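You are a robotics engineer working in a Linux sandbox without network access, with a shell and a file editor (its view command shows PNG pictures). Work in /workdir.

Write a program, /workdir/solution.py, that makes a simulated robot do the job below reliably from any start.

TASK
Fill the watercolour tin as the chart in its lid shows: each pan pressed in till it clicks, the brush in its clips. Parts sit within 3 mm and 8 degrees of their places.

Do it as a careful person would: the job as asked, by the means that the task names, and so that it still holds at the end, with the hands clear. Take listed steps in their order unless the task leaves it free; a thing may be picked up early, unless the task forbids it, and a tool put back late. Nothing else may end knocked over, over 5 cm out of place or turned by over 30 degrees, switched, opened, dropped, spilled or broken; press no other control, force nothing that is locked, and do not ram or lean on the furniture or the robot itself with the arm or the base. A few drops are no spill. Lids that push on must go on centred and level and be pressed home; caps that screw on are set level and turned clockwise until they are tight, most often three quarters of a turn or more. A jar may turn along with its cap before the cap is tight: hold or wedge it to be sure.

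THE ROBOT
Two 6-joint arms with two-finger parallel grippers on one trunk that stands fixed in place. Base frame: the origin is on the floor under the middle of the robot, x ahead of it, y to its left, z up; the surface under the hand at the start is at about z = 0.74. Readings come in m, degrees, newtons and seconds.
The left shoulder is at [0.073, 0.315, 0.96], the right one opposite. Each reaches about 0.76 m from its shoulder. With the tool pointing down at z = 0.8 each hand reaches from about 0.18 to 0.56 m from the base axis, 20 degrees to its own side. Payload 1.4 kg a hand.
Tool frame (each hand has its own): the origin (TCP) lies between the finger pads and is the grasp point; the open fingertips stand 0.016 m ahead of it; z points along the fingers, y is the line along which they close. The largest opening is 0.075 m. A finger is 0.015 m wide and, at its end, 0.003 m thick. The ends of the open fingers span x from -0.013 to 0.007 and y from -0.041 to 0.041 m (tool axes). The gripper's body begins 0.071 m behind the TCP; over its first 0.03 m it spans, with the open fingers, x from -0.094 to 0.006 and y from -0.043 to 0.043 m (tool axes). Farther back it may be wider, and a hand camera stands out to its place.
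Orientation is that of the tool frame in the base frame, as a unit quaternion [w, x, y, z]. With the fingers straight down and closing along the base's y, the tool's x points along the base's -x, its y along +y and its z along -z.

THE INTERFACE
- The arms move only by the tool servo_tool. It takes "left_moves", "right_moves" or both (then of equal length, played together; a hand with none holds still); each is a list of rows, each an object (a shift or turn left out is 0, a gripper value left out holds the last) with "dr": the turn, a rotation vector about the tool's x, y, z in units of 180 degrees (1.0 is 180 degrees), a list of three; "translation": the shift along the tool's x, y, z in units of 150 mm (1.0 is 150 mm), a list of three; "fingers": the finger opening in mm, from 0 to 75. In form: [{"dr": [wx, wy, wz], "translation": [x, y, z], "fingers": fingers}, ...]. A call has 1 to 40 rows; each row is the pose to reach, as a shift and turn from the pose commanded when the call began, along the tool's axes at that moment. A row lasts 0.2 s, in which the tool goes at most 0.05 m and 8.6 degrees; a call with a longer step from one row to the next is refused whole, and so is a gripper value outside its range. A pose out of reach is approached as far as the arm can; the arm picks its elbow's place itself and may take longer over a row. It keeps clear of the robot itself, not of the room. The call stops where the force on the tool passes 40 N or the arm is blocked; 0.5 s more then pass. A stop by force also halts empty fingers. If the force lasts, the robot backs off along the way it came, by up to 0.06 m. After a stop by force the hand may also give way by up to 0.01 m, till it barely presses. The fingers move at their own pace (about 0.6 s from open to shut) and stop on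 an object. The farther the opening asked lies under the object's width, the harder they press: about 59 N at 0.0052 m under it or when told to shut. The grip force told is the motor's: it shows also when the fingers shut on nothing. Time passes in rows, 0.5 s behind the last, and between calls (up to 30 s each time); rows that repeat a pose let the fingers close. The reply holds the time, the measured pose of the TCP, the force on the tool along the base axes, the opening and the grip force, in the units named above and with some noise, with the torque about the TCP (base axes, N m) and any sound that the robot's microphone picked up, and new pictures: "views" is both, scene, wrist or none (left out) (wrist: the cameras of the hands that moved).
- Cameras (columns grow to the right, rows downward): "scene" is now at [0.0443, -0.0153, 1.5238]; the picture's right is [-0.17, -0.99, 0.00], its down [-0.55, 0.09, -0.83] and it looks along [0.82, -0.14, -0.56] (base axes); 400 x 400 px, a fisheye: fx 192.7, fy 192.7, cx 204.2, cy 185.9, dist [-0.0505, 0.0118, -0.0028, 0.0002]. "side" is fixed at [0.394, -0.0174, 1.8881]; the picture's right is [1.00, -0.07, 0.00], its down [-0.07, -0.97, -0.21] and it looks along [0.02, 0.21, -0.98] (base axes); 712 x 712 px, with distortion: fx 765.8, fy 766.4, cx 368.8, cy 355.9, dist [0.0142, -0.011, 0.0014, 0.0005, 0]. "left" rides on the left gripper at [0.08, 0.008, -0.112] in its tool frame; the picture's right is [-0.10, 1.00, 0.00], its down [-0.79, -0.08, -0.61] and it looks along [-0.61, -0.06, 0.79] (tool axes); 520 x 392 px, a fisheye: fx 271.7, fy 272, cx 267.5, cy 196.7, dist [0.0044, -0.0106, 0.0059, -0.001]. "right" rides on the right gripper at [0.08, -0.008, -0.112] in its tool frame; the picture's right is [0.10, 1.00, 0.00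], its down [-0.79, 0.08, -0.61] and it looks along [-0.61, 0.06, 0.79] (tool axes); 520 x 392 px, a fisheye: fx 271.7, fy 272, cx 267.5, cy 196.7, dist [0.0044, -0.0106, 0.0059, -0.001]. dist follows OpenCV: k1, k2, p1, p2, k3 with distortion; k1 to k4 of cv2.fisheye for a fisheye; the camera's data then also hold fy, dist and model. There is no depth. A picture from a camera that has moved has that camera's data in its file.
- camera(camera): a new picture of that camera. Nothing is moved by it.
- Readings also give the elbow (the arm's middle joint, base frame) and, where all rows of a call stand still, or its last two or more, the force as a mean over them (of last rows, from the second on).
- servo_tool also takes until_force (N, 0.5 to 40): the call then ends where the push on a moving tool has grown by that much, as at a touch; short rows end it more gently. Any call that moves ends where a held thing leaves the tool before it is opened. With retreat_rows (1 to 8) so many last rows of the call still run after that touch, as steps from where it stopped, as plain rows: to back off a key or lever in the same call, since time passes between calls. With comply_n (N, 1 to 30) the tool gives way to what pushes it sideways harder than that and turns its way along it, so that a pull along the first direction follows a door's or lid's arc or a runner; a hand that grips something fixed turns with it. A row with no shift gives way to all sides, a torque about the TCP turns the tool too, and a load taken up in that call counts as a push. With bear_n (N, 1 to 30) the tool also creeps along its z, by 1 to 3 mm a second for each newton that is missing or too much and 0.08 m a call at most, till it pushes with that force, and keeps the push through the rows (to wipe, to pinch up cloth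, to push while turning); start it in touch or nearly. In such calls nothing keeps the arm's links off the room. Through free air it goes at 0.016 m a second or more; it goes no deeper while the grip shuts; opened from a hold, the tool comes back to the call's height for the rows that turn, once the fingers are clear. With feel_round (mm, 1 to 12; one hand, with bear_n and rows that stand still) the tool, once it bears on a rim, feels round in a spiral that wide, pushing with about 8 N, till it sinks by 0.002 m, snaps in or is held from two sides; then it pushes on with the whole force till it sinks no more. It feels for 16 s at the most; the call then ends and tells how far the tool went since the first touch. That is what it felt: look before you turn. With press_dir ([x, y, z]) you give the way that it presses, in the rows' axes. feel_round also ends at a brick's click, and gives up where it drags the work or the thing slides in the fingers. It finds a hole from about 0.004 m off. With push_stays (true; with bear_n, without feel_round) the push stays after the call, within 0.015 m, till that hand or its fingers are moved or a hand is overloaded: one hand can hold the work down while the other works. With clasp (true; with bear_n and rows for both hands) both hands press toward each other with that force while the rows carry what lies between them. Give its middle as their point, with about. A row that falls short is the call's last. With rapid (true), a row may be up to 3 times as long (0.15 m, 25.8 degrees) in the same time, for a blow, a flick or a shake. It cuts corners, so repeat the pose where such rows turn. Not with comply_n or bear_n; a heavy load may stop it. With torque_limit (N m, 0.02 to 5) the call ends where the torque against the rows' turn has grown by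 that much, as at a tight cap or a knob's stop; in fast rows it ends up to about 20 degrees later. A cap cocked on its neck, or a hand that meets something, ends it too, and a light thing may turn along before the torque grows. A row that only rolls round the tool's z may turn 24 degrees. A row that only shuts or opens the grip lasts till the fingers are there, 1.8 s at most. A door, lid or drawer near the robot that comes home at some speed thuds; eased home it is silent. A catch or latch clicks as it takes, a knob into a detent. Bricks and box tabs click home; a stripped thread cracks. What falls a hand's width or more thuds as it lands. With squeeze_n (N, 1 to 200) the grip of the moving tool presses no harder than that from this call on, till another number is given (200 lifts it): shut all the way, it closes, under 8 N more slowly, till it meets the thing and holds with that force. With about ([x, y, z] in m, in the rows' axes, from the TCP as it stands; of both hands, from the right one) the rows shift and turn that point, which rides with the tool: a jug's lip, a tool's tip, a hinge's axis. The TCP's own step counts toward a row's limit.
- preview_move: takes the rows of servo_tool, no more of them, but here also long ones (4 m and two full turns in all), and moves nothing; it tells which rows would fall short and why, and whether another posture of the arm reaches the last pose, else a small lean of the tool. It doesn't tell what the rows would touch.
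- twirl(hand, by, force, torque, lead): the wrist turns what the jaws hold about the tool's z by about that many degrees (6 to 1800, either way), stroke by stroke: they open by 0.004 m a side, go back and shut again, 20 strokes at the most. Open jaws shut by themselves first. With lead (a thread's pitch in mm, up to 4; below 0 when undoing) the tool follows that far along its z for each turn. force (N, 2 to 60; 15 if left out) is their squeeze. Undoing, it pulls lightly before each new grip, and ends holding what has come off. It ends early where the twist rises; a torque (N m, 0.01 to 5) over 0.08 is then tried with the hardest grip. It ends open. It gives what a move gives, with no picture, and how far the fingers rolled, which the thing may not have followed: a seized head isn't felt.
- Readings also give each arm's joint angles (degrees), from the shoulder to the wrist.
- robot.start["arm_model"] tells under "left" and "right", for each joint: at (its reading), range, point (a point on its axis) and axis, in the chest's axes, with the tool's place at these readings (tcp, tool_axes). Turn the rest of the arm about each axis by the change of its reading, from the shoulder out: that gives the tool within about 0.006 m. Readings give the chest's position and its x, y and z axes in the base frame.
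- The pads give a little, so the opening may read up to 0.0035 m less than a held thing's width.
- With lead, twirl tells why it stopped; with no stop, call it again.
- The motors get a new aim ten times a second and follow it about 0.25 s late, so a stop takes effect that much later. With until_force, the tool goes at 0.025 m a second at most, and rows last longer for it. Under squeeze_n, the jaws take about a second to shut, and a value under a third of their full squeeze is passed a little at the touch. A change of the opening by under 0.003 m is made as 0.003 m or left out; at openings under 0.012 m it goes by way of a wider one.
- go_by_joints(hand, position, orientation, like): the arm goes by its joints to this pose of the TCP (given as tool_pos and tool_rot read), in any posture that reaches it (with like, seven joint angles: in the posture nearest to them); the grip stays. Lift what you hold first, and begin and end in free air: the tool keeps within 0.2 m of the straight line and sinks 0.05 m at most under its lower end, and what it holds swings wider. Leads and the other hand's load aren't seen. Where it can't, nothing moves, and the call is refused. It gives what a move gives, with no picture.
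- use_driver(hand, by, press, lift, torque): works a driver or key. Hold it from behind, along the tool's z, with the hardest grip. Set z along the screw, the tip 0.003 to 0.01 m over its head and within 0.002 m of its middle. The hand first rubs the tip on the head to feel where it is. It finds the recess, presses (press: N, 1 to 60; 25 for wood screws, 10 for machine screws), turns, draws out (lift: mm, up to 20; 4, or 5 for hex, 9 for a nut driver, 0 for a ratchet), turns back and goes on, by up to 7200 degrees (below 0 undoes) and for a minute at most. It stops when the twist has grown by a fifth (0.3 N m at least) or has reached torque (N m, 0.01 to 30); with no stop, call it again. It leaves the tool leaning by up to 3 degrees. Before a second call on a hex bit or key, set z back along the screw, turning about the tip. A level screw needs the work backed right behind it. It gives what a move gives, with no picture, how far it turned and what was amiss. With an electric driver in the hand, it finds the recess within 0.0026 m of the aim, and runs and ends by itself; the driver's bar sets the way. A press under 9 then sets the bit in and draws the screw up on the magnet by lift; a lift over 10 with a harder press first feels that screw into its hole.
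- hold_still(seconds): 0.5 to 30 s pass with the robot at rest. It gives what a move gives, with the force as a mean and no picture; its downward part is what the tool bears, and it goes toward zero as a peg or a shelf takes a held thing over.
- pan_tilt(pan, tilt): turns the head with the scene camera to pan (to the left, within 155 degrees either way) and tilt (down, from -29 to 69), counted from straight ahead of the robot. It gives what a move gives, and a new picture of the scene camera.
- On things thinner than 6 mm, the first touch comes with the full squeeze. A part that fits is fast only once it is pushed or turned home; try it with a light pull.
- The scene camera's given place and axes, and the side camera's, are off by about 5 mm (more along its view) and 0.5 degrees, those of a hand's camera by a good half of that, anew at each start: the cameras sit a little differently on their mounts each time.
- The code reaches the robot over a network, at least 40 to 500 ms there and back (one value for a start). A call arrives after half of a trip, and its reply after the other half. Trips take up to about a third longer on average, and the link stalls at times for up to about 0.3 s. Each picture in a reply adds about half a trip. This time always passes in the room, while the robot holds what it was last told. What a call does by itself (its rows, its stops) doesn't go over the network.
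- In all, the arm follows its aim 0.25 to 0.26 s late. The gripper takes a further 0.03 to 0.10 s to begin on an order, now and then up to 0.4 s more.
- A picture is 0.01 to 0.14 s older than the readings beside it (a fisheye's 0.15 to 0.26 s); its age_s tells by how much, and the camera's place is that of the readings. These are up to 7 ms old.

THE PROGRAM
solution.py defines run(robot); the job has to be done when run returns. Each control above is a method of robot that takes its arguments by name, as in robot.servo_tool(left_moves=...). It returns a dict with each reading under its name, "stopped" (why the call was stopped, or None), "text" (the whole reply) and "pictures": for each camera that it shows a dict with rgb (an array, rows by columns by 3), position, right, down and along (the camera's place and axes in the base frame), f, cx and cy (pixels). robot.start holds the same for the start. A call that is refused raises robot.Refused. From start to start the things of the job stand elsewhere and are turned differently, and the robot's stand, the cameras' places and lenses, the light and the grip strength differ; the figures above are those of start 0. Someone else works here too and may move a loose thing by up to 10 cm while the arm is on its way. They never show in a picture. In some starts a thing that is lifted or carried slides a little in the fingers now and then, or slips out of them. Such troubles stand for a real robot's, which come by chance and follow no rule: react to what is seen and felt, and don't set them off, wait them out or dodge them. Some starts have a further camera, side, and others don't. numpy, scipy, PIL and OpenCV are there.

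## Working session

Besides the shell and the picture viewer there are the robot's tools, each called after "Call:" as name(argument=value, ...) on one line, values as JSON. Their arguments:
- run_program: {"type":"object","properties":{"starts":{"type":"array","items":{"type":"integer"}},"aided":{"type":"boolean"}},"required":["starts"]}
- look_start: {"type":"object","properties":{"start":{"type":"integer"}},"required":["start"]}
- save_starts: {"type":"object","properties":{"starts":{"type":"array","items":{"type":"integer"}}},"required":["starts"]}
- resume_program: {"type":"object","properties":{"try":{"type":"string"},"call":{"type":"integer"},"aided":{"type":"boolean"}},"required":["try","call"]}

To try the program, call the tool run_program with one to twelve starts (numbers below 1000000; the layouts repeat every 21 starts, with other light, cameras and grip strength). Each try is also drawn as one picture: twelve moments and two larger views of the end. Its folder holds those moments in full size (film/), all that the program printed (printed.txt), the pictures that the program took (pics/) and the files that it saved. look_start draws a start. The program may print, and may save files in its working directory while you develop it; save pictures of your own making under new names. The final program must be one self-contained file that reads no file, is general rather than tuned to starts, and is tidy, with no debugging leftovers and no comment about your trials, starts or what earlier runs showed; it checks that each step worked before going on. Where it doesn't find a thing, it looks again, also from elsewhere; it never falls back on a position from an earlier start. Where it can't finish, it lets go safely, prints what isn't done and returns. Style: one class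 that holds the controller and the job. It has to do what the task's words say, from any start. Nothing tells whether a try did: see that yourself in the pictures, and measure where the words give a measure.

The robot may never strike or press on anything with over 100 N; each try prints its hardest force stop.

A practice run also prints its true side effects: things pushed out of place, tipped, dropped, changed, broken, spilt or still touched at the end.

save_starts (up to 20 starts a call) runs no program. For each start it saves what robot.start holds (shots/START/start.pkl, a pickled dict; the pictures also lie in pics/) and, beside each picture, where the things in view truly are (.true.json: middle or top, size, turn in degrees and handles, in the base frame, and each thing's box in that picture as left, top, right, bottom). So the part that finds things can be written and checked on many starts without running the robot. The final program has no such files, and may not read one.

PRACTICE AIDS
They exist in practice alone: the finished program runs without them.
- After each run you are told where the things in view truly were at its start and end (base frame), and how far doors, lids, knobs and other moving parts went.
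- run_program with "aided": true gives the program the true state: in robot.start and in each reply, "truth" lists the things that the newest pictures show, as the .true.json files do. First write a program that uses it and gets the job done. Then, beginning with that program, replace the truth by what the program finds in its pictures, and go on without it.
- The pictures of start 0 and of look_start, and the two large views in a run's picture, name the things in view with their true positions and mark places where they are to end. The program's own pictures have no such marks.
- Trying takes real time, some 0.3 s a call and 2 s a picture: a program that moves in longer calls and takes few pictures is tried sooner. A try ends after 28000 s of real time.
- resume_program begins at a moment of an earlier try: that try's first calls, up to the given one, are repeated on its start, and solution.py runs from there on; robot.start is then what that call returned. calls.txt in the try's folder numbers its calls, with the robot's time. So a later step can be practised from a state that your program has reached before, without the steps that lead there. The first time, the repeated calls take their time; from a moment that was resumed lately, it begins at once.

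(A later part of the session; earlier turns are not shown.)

View /workdir/dev/m1.png

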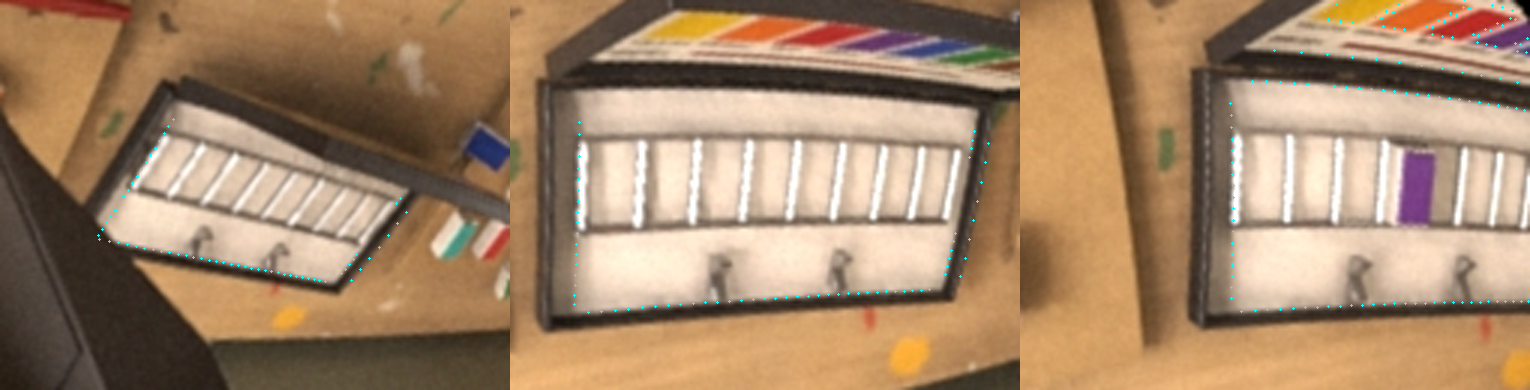

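```bash
cd /workdir; ls dev; wc -l dev/p?.py dev/dbg.py; cat dev/p1.py
```

```text
__pycache__
a1.py
a2.py
a3.pkl
a3.py
a4.py
a5.py
a6.py
a7.py
an1.py
an2.pkl
an2.py
an3.py
an4.py
an5.py
an6.py
an7.py
an8.pkl
an8.py
ba1.py
ba2.pkl
ba2.py
ba3.pkl
ba3.py
ba4.pkl
ba4.py
c2.py
cam.py
cand_a.pkl
chk.py
cl.py
col1.pkl
col1.py
col2.py
collect.py
cols.pkl
d1.py
d2.py
d3.py
d4.py
d5.py
d6.py
d7.py
data.py
dbg.py
e1.py
e11.py
e12.py
e13.py
e14.py
e2.py
e3.py
e4.py
e5.py
e6.py
e7.py
e8.py
e9.py
ed.py
ef.py
exp1.py
exp2.py
fake.py
fb1.py
fing.py
h.py
he1.py
he2.py
inhand.pkl
k2.py
kin.py
lag1.pkl
lag1.py
lag2.py
lag3.py
lg.sh
log009.pkl
log014.pkl
m1.png
m2.png
mont.py
mount.py
mounts.pkl
offs.pkl
ov.py
ov2.py
p1.py
p2.py
p3.py
p3_v2.py
p4.py
p4_old.py
p4_v2.py
p4_v3.py
pb2.pkl
pb2.py
pb3.py
pba.py
pf.py
reach.py
rec.py
rect.py
rl.py
s1.py
s2.py
s3.py
s4.pkl
s4.py
s5.py
show.py
snap.py
summ.py
t.png
t1.py
t10.py
t11.py
t12.py
t13.py
t14.py
t15.py
t16.py
t17.py
t18.py
t2.py
t3.py
t4.py
t4_012.pkl
t4_345.pkl
t5.py
t6.py
t7.py
t7.sh
t8.py
t9.py
tile.py
tr.py
v1.py
v2.py
v3.py
v4
v5
wrapper.py
x1.py
x2.py
x3.py
   192 dev/p1.py
   251 dev/p2.py
   446 dev/p3.py
   968 dev/p4.py
    34 dev/pf.py
   101 dev/dbg.py
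  1992 total
from copy import copy
from types import SimpleNamespace

import cv2
import numpy as np
from scipy.optimize import linear_sum_assignment
from scipy.spatial.transform import Rotation

DEG = np.pi / 180
UP = np.array([0.0, 0.0, 1.0])
TABLE, CABINET_TOP = 0.74, 0.852
SAFE_HEIGHT = 0.872


# ---------------------------------------------------------------- geometry

def frame(rotation=np.eye(3), origin=(0, 0, 0)):
    """Homogeneous transform(s) from rotation(s) and origin(s)."""
    rotation, origin = np.asarray(rotation, float), np.asarray(origin, float)
    T = np.zeros(np.broadcast_shapes(rotation.shape[:-2], origin.shape[:-1]) + (4, 4))
    T[..., :3, :3], T[..., :3, 3], T[..., 3, 3] = rotation, origin, 1
    return T


def shift(origin):
    return frame(origin=origin)


def spin(axis, angle):
    """Rotation(s) about a coordinate axis."""
    angle = np.asarray(angle, float)
    T = np.tile(np.eye(4), angle.shape + (1, 1))
    i, j = (axis + 1) % 3, (axis + 2) % 3
    T[..., i, i] = T[..., j, j] = np.cos(angle)
    T[..., j, i], T[..., i, j] = np.sin(angle), -np.sin(angle)
    return T


def twist(x):
    """Transform(s) from six numbers: a rotation vector and a shift."""
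    x = np.asarray(x, float)
    turns = Rotation.from_rotvec(x[..., :3].reshape(-1, 3)).as_matrix()
    return frame(turns.reshape(x.shape[:-1] + (3, 3)), x[..., 3:])


def untwist(T):
    turns = Rotation.from_matrix(T[..., :3, :3].reshape(-1, 3, 3)).as_rotvec()
    return np.concatenate([turns.reshape(T.shape[:-2] + (3,)), T[..., :3, 3]], -1)


def inverse(T):
    back = np.swapaxes(T[..., :3, :3], -1, -2)
    return frame(back, -(back @ T[..., :3, 3:])[..., 0])


def apply(T, points):
    """Points (n, 3) through transform(s) T."""
    return np.asarray(points, float) @ np.swapaxes(T[..., :3, :3], -1, -2) + T[..., None, :3, 3]


def place(T):
    return T[..., :3, 3]


def norm(v):
    return np.linalg.norm(v, axis=-1)


def unit(v):
    return v / (norm(v)[..., None] + 1e-12)


def grid(*axes):
    """All combinations of the values given, one a row."""
    return np.stack(np.meshgrid(*axes, indexing="ij"), -1).reshape(-1, len(axes)).astype(float)


# ---------------------------------------------------------------- the arms

DOWN = frame(np.diag([-1, 1, -1]))
SHOULDER = {"left": (0.06, 0.3, 0), "right": (0.06, -0.3, 0)}
JOINT_SIGN = {"left": np.array([-1, 1, 1, 1, 1, 1]), "right": np.array([1, 1, 1, 1, -1, -1])}
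JOINT_ZERO = np.array([0, 0, 90, 90, 90, 0])
JOINT_LOW = np.array([-100, -88, -64, -178, -88, -118]) * DEG
JOINT_HIGH = np.array([100, 118, 85, -2, 88, 118]) * DEG
STIFFNESS = np.array([80, 80, 80, 10, 10, 10])
PLAY = np.array([0.2, 0.05, 0.03, 0.13, 0.15, 0.09]) * DEG
DEAD_BAND = np.array([0.4, 1.3, 0.8, 1.0, 0.8, 0.8]) * DEG
RUN_UP = np.array([0, 0, 0, -0.8, 0.7, 0.7]) * DEG
FINEST_STEP = np.array([0.3, 0.2, 1, 0.09, 0.12, 0.3]) * DEG
HIP, UPPER_ARM, FOREARM, WRIST_DROP = 0.02, 0.264, (0.245, 0, 0.06), 0.074
WRIST_TO_TOOL = (0.044, 0, 0.1664)
FINGERTIP = np.array([(0.0065, 0, 0.016), (-0.004, 0, 0.016)])


def forward(base, q):
    """Tool pose(s) for joint angles q."""
    T = base @ spin(2, q[..., 0]) @ shift((HIP, 0, 0)) @ spin(1, q[..., 1]) @ shift((0, 0, UPPER_ARM))
    T = T @ spin(1, q[..., 2]) @ shift(FOREARM) @ spin(1, q[..., 3]) @ shift((0, 0, -WRIST_DROP))
    return T @ spin(0, q[..., 4]) @ spin(2, q[..., 5]) @ DOWN @ shift(WRIST_TO_TOOL)


def backward(base, T):
    """Joint angles for tool pose(s) T; out of reach, the elbow lies beyond its limit."""
    wrist = inverse(base) @ T @ shift(np.negative(WRIST_TO_TOOL)) @ DOWN
    x, y, z = np.moveaxis(place(wrist), -1, 0)
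    swing = np.arctan2(y, x)
    M = spin(2, -swing) @ wrist
    lean = np.arctan2(M[..., 0, 2], M[..., 2, 2])
    out, z = np.hypot(x, y) - HIP + WRIST_DROP * np.sin(lean), z + WRIST_DROP * np.cos(lean)
    fore = np.hypot(FOREARM[0], FOREARM[2])
    bend = np.arccos(np.clip((out ** 2 + z ** 2 - UPPER_ARM ** 2 - fore ** 2) / (2 * UPPER_ARM * fore), -1, 1))
    lift = np.arctan2(out, z) - np.arctan2(fore * np.sin(bend), UPPER_ARM + fore * np.cos(bend))
    elbow = bend - np.arctan2(FOREARM[0], FOREARM[2])
    return np.stack([swing, lift, elbow, lean - lift - elbow, -np.arcsin(np.clip(M[..., 1, 2], -1, 1)),
                     np.arctan2(M[..., 1, 0], M[..., 1, 1])], -1)


def leeway(q):
    """How far joint angles stay from their limits."""
    return np.minimum(q - JOINT_LOW, JOINT_HIGH - q).min(-1)


def rise(q, height):
    """Joint angles that lift the hand almost straight up, by turning the shoulder against the wrist."""
    wrist = 1j * UPPER_ARM * np.exp(-1j * q[..., 1]) + complex(*FOREARM[::2]) * np.exp(-1j * (q[..., 1] + q[..., 2]))
    angle = np.arcsin(np.clip((wrist.imag + height) / np.abs(wrist), -0.9, 0.9)) - np.angle(wrist)
    return np.clip(q + angle[..., None] * (0, -1, 0, 1, 0, 0), JOINT_LOW + 3 * DEG, JOINT_HIGH - 3 * DEG)


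def usual_lag(q):
    """How far each joint's aim lies from the joint while it turns backwards (first row) and forwards."""
    reach = norm(place(forward(np.eye(4), q))[:2])
    return (np.outer((-1, 1), (0.6, 0.9 + 2.1 * reach, 0.85, 1.35, 1.3, 1.0)) - (0, 0.35, 0.3, 0, 0, 0)) * DEG


def jacobian(base, q):
    """How the tool point moves with each joint."""
    points = place(forward(base, q[..., None, :] + np.vstack([np.zeros(6), 1e-5 * np.eye(6)])))
    return np.swapaxes(points[..., 1:, :] - points[..., :1, :], -1, -2) / 1e-5


def hand_balls(gap):
    """The hand as balls in the tool frame: centres and radii."""
    balls = []
    for z in (0.016, 0.011, 0.004, -0.005, -0.016, -0.03, -0.045, -0.06):
        thick = np.interp(-z, (-0.016, 0.01, 0.05), (0.0025, 0.0065, 0.02))
        back = z - 0.02
        for x in np.linspace(back + thick / 2, 0.0065 - thick / 2, 3 if z > 0.01 else 5):
            balls += [(x, side * (gap + thick) / 2, z - thick / 2, thick / 2 + 0.0004) for side in (-1, 1)]
    for z in np.arange(-0.058, 0, 0.006):
        outer = gap / 2 + np.interp(-z, (-0.016, 0.011, 0.04, 0.065), (0.0029, 0.0077, 0.0195, 0.008)) - 0.002
        balls += [(x, side * outer, z, 0.002) for x in (z - 0.019, 0.005) for side in (-1, 1)]
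    balls += [(-0.097, y, -0.066, 0.01) for y in (-0.033, -0.011, 0.011, 0.033)]
    balls += [(x, y, -0.088, 0.019) for x in (-0.078, -0.055, -0.032, -0.009) for y in (-0.03, 0, 0.03)]
    balls += [(-0.044, 0, -0.125, 0.052), (-0.044, 0, -0.19, 0.06), (0.02, 0, -0.125, 0.012),
              (0.05, 0, -0.125, 0.012), (0.087, 0, -0.121, 0.024)]
    return np.array(balls)


def clearance(poses, balls, boxes):
    """The distance from each ball, carried at each pose, to the nearest of the boxes (pose, half size)."""
    centres = apply(poses, balls[:, :3])
    least = np.full(centres.shape[:-1], np.inf)
    for pose, half in boxes:
        outside = np.abs(apply(inverse(pose), centres)) - half
        least = np.minimum(least, norm(np.maximum(outside, 0)))
    return least - balls[:, 3]


def pinches(yaws, pitches, depth):
    """Tool poses that pinch a thing at its middle from above, the fingertips reaching down to z = depth."""
    yaw, pitch = grid(yaws, pitches).T * DEG
    tools = spin(2, yaw) @ DOWN @ spin(1, -pitch) @ shift(np.outer(np.sin(pitch).clip(-0.3, 0.6), (-0.008, 0, 0)) - (-0.0005, 0, 0.0135))
    tips = apply(tools, FINGERTIP)[..., 2].min(1)
    return shift(np.outer(depth - tips, UP)) @ tools


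def pokes(yaws, pitches, height):
    """Tool poses that put the lowest part of the fingertips on a thing's middle, at z = height."""
    yaw, pitch = grid(yaws, pitches).T * DEG
    tips = np.outer(np.clip(pitch / (10 * DEG), -1, 1), (0.005, 0, 0)) + (0.001, 0, 0.016)
    return shift(height * UP) @ spin(2, yaw) @ DOWN @ spin(1, -pitch) @ shift(-tips)


LID = shift((0, 0.046, 0.013)) @ spin(0, 68 * DEG)


def tin_boxes(tin, lid):
    """The tin's tray and lid as boxes, the lid this far from wide open."""
    return [(tin @ shift((0, 0, 0.0065)), np.array([0.103, 0.0465, 0.0065])),
            (tin @ LID @ spin(0, lid) @ shift((0, 0.047, -0.004)), np.array([0.103, 0.047, 0.005]))]
```

```bash
cd /workdir; cat dev/p2.py
```

```text
from p1 import *


# ---------------------------------------------------------------- pictures

LINEAR = ((np.arange(256) / 255) ** 2.2).astype(np.float32)
CAMERA_MOUNT = {"left": twist((-0.4966, -0.5474, 1.6017, 0.0801, 0.0078, -0.1108)),
                "right": twist((-0.5338, -0.4838, 1.4155, 0.08, -0.0079, -0.1115))}


def make_view(picture, pose):
    """A fisheye picture with its lens, its pose and the mask of pixels that show the room."""
    rgb = np.asarray(picture["rgb"], np.uint8)
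    view = SimpleNamespace(rgb=rgb, pose=pose, focal=np.array([picture["f"], picture["fy"]]),
                           centre=np.array([picture["cx"], picture["cy"]]), dist=picture["dist"],
                           free=np.zeros(rgb.shape[:2], np.uint8))
    view.free[2:-2, 2:-2] = 1
    rows, columns = np.indices(rgb.shape[:2])
    view.free[np.hypot(columns - view.centre[0], rows - view.centre[1]) > 1.02 * view.focal[0]] = 0
    return view


def lens(view, angle):
    square = angle ** 2
    return 1 + square * np.polyval(view.dist[3::-1], square)


def pixels(view, points):
    """Where points given in the camera's frame show."""
    radius = np.hypot(points[..., 0], points[..., 1]) + 1e-12
    angle = np.minimum(np.arctan2(radius, points[..., 2]), 1.5)
    return points[..., :2] * (angle * lens(view, angle) / radius)[..., None] * view.focal + view.centre


def rays(view, uv):
    """The directions of pixels in the camera's frame."""
    m = (uv - view.centre) / view.focal
    radius = angle = norm(m) + 1e-12
    for _ in range(5):
        angle = radius / lens(view, angle)
    return np.concatenate([m * (np.sin(angle) / radius)[..., None], np.cos(angle)[..., None]], -1)


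def project(view, points):
    """Where points given in the base frame show."""
    return pixels(view, (points - place(view.pose)) @ view.pose[:3, :3])


def sample(image, uv, method=cv2.INTER_LINEAR):
    """The image at pixels uv (any shape); zero outside it."""
    flat = uv.reshape(-1, 2).astype(np.float32)
    padded = np.resize(flat, (len(flat) // 512 + 1, 512, 2))
    values = cv2.remap(image, padded, None, method).reshape((-1,) + image.shape[2:])
    return values[:len(flat)].reshape(uv.shape[:-1] + image.shape[2:])


def in_sight(view, uv):
    return sample(view.free, uv, cv2.INTER_NEAREST) > 0


def cover(view, points, grow=0):
    """Take the outline of points (camera frame) out of the view's free pixels."""
    hull = cv2.convexHull(np.round(pixels(view, points)).astype(np.int32))
    cv2.fillConvexPoly(view.free, hull, 0)
    cv2.polylines(view.free, [hull], True, 0, 1 + 2 * grow)


def cover_boxes(view, boxes):
    """Mask boxes (pose in the base frame, half size)."""
    for pose, half in boxes:
        cover(view, apply(inverse(view.pose) @ pose, grid(*[np.linspace(-h, h, 2 + int(h / 0.02)) for h in half])), 1)


def cover_hand(view, mount, gap):
    """Mask the fingers and the gripper's body."""
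    for side in (-1, 1):
        outline = [(x, side * (gap / 2 + y), z) for z, thick in ((0.016, 0.0025), (-0.01, 0.0075), (-0.058, 0.028))
                   for x in (z - 0.02, 0.0065) for y in (0, thick)]
        cover(view, apply(inverse(mount), outline[:8]), 2)
        cover(view, apply(inverse(mount), outline[4:]), 2)
    cover(view, apply(inverse(mount), grid((-0.094, 0.008), (-0.06, 0, 0.06), (-0.066, -0.1))), 4)


def hidden(eye, points, boxes):
    """Which points lie behind one of the boxes as seen from the eye."""
    behind = np.zeros(len(points), bool)
    for pose, half in boxes:
        start, ends = apply(inverse(pose), [eye])[0], apply(inverse(pose), points)
        times = (np.array([-half, half])[:, None] - start) / (ends - start + 1e-12)
        enter, leave = times.min(0).max(-1), times.max(0).min(-1)
        behind |= (enter < leave) & (enter < 0.995) & (leave > 0)
    return behind


def find_edges(image, uv, normals, reach):
    """The offset along each normal to the steepest rise of the image, and the rise's contrast."""
    steps = np.arange(-reach - 1.5, reach + 1.6, 0.5)
    along = normals[:, ::-1] * (-1, 1)
    lines = uv[:, None, None] + normals[:, None, None] * steps[:, None, None] + along[:, None, None] * [[-1], [0], [1]]
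    profile = sample(image, lines, cv2.INTER_CUBIC).mean(2)
    rise, steps = profile[:, 2:] - profile[:, :-2], steps[1:-1]
    row = np.arange(len(uv))
    k = (rise * np.exp(-0.5 * (steps / reach) ** 2))[:, 2:-2].argmax(1) + 2
    before, peak, after = rise[row, k - 1], rise[row, k], rise[row, k + 1]
    offset = np.clip(0.5 * (before - after) / np.minimum(before - 2 * peak + after, -1e-9), -1, 1)
    return steps[k] + 0.5 * offset, peak / (profile[row, k + 1] + 0.01)


def edge_normals(view, pose, edges):
    """Pixels of edge points (point, tangent, bright side), and normals towards the bright side."""
    uv, ahead, bright = pixels(view, apply(pose, edges[0] + 1e-4 * np.array([0 * edges[1], edges[1], edges[2]])))
    normals = unit((ahead - uv)[:, ::-1] * (-1, 1))
    return uv, normals * np.sign(((bright - uv) * normals).sum(-1))[:, None]


def edge_points(segments):
    """Points, tangents and bright sides along segments (start, end, bright side, count)."""
    rows = [(np.add(a, np.subtract(b, a) * (i + 0.5) / n), unit(np.subtract(b, a)), side)
            for a, b, side, n in segments for i in range(n)]
    return np.array(rows, float).transpose(1, 0, 2)


def least_squares(residuals, steps, spread, offset=0.0, scale=1.0, rounds=3):
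    """Robust Gauss-Newton about zero, with a prior of the given spread about -offset."""
    x = np.zeros(len(steps))
    for _ in range(rounds):
        r = residuals(x + np.vstack([np.zeros(len(x)), np.diag(steps)]))
        slopes = (r[1:] - r[0]) / np.reshape(steps, (-1, 1))
        weighted = slopes / (scale ** 2 + r[0] ** 2)
        stiffness = weighted @ slopes.T + np.diag(1 / np.square(spread))
        tries = x - np.outer([0.5, 1, 2, 4], np.linalg.solve(stiffness, weighted @ r[0] + (x + offset) / np.square(spread)))
        costs = np.log1p((residuals(tries) / scale) ** 2).sum(1) + norm((tries + offset) / spread) ** 2
        x = tries[costs.argmin()]
    return x, stiffness


# ---------------------------------------------------------------- the tin

FLOOR, WELL_Y, WELL_PITCH, CLIP_Y = 0.0054, 0.0085, 0.022, -0.03
WELL_X = (np.arange(8) - 3.5) * WELL_PITCH
CARD = LID @ shift((0, 0, -0.0059))
SQUARES = CARD @ shift(grid(WELL_X, [0.056], [0]))
WELLS = shift(grid(WELL_X, [WELL_Y], [0.011]))
CLIPS = shift((0, CLIP_Y, 0.012))
PAN_ROW = (shift((0, WELL_Y, 0.011)), np.array([0.088, 0.016, 0.007]))


def tin_edges(eye, lid):
    """The tin's borders between black and white that show from the eye (tin frame)."""
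    tray, card, hinge = [], [], LID @ spin(0, lid)
    for s in (-1, 1):
        z = FLOOR if s * eye[0] < 0.1 else 0.013
        tray.append(((s * 0.1001, -0.037, z), (s * 0.1001, 0.037, z), (-s, 0, 0), 18))
        z = FLOOR if s * eye[1] < 0.043 else 0.013
        tray.append(((-0.094, s * 0.043, z), (0.094, s * 0.043, z), (0, -s, 0), 32))
        if s * eye[0] < 0.1:
            tray.append(((s * 0.103, -0.037, 0.013), (s * 0.103, 0.037, 0.013), (s, 0, 0), 8))
        if s * eye[0] < 0.09:
            card.append(((s * 0.0979, 0.012, 0), (s * 0.0979, 0.08, 0), (-s, 0, 0), 10))
        for x in WELL_X:
            u = 0.056 + s * 0.0159
            card.append(((x + s * 0.0097, 0.043, 0), (x + s * 0.0097, 0.069, 0), (s, 0, 0), 4))
            card.append(((x - 0.007, u, 0), (x + 0.007, u, 0), (0, s, 0), 3))
    if eye[1] < 0.043:
        tray.append(((-0.094, -0.0463, 0.013), (0.094, -0.0463, 0.013), (0, -1, 0), 16))
    card.append(((-0.09, 0.0077, 0), (0.09, 0.0077, 0), (0, 1, 0), 16))
    edges = edge_points(tray)
    edges = edges[:, ~hidden(eye, edges[0], [PAN_ROW, (hinge @ shift((0, 0.052, -0.004)), np.array([0.106, 0.046, 0.008]))])]
    if unit(eye - place(SQUARES[3])) @ hinge[:3, 2] > 0.2:
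        chart = edge_points(card) @ hinge[:3, :3].T
        chart[0] += place(hinge @ inverse(LID) @ CARD)
        edges = np.concatenate([edges, chart[:, ~hidden(eye, chart[0], [PAN_ROW])]], 1)
    return edges


def fit_tin(view, image, guess, angle):
    """Fit the tin's pose and its lid's angle. The fit is good if most edges match, and sure if those of an end do too."""
    start = pose = inverse(view.pose) @ guess
    lid = angle
    for reach in (7, 5, 3, 2, 1.5):
        edges = tin_edges(place(inverse(pose)), lid)
        uv, normals = edge_normals(view, pose, edges)
        shown = in_sight(view, uv) & in_sight(view, uv + 3 * normals) & in_sight(view, uv - 3 * normals)
        if shown.sum() < 30:
            return SimpleNamespace(pose=guess, shown=0, count=0, score=0, good=False, sure=False)
        points, uv, normals = edges[0, shown], uv[shown], normals[shown]
        offset, contrast = find_edges(image, uv, normals, reach)
        clear, swing = contrast > 0.12, np.cross((1, 0, 0), points - place(LID)) * (points[:, 2:] > 0.015)

        def residuals(x):
            moved = pixels(view, apply(pose @ twist(x[..., :6]), points + x[..., 6:, None] * swing)) - uv
            return ((moved * normals).sum(-1) - offset + 0.1)[..., clear]

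        x, stiffness = least_squares(residuals, [1e-4] * 3 + [1e-5] * 3 + [1e-4], [0.03] * 3 + [0.01] * 3 + [0.02],
                                     np.r_[untwist(inverse(start) @ pose), lid - angle], reach / 4)
        misses = np.abs(residuals(x))
        pose, lid = pose @ twist(x[:6]), lid + x[6]
    good, ends = misses < 0.7, np.abs(points[:, 0]) > 0.1
    fit = SimpleNamespace(pose=view.pose @ pose, lid=lid, shown=len(points), count=good.sum(), stiffness=stiffness)
    fit.score = (np.sqrt(contrast[clear]) * np.exp(-(misses / 0.7) ** 2)).sum()
    fit.good = fit.count > max(0.6 * fit.shown, 40)
    fit.sure = fit.good and good[ends[clear]].sum() > max(0.5 * ends.sum(), 5)
    return fit


def track_tin(view, guess, lid):
    """The best fit of the tin from a guess, and from around that if not all edges match at once."""
    image = cv2.GaussianBlur(LINEAR[view.rgb.min(2)], (0, 0), 0.7)
    fit = fit_tin(view, image, guess, lid)
    if fit.count < 0.88 * fit.shown:
        others = [fit_tin(view, image, guess @ shift(step), lid) for step in grid((-0.004, 0, 0.004), (-0.003, 0, 0.003), [0])]
        fit = max(others, key=lambda other: other.score + 2 * (other.score == fit.score))
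    return fit


# ---------------------------------------------------------------- the fingers

def finger_edges(gap):
    """The fingers' outline as their own camera sees it (tool frame)."""
    segments = []
    for s in (-1, 1):
        outer, inner = np.array([[(6.5, 2.9, 16), (6.5, 7.7, -11.2), (6.8, 19.5, -40)],
                                 [(-6.6, 0, 16), (-27.3, 0.5, -10), (-46.7, 2.1, -30)]]) * (1e-3, s * 1e-3, 1e-3)
        tip = np.array([(0.0065, s * 0.0009, 0.016), (0.0065, s * 0.002, 0.016)])
        for line, side, count in ((outer, (0, s, 0), 8), (inner, (0, -s, 0), 6), (tip, (0, 0, 1), 3)):
            line = line + (0, s * gap / 2, 0)
            segments += [(a, b, side, count) for a, b in zip(line, line[1:])]
    return edge_points(segments)


def fit_mount(views, nominal):
    """Where the camera sits on the hand, from views of the fingers at different openings; and the share that fits."""
    images = [cv2.GaussianBlur(LINEAR[view.rgb].mean(2), (0, 0), 0.7) for view in views]
    start = pose = inverse(nominal)
    for reach in (7, 5, 3, 2, 1.5, 1.5):
        found = []
        for view, image in zip(views, images):
            edges = finger_edges(view.gap)
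            uv, normals = edge_normals(view, pose, edges)
            offset, contrast = find_edges(image, uv, normals, reach)
            found.append((edges[0], uv + offset[:, None] * normals, normals, contrast > 0.2))
        points, uv, normals, clear = map(np.concatenate, zip(*found))

        def residuals(x):
            return ((pixels(views[0], apply(twist(x) @ pose, points)) - uv) * normals).sum(-1)[..., clear]

        x, _ = least_squares(residuals, [1e-4] * 3 + [1e-5] * 3, [0.005] * 3 + [0.002, 0.002, 0.003],
                             untwist(pose @ inverse(start)), reach / 5)
        share = (np.abs(residuals(x)) < 0.4).sum() / len(points)
        pose = twist(x) @ pose
    return inverse(pose), share
```

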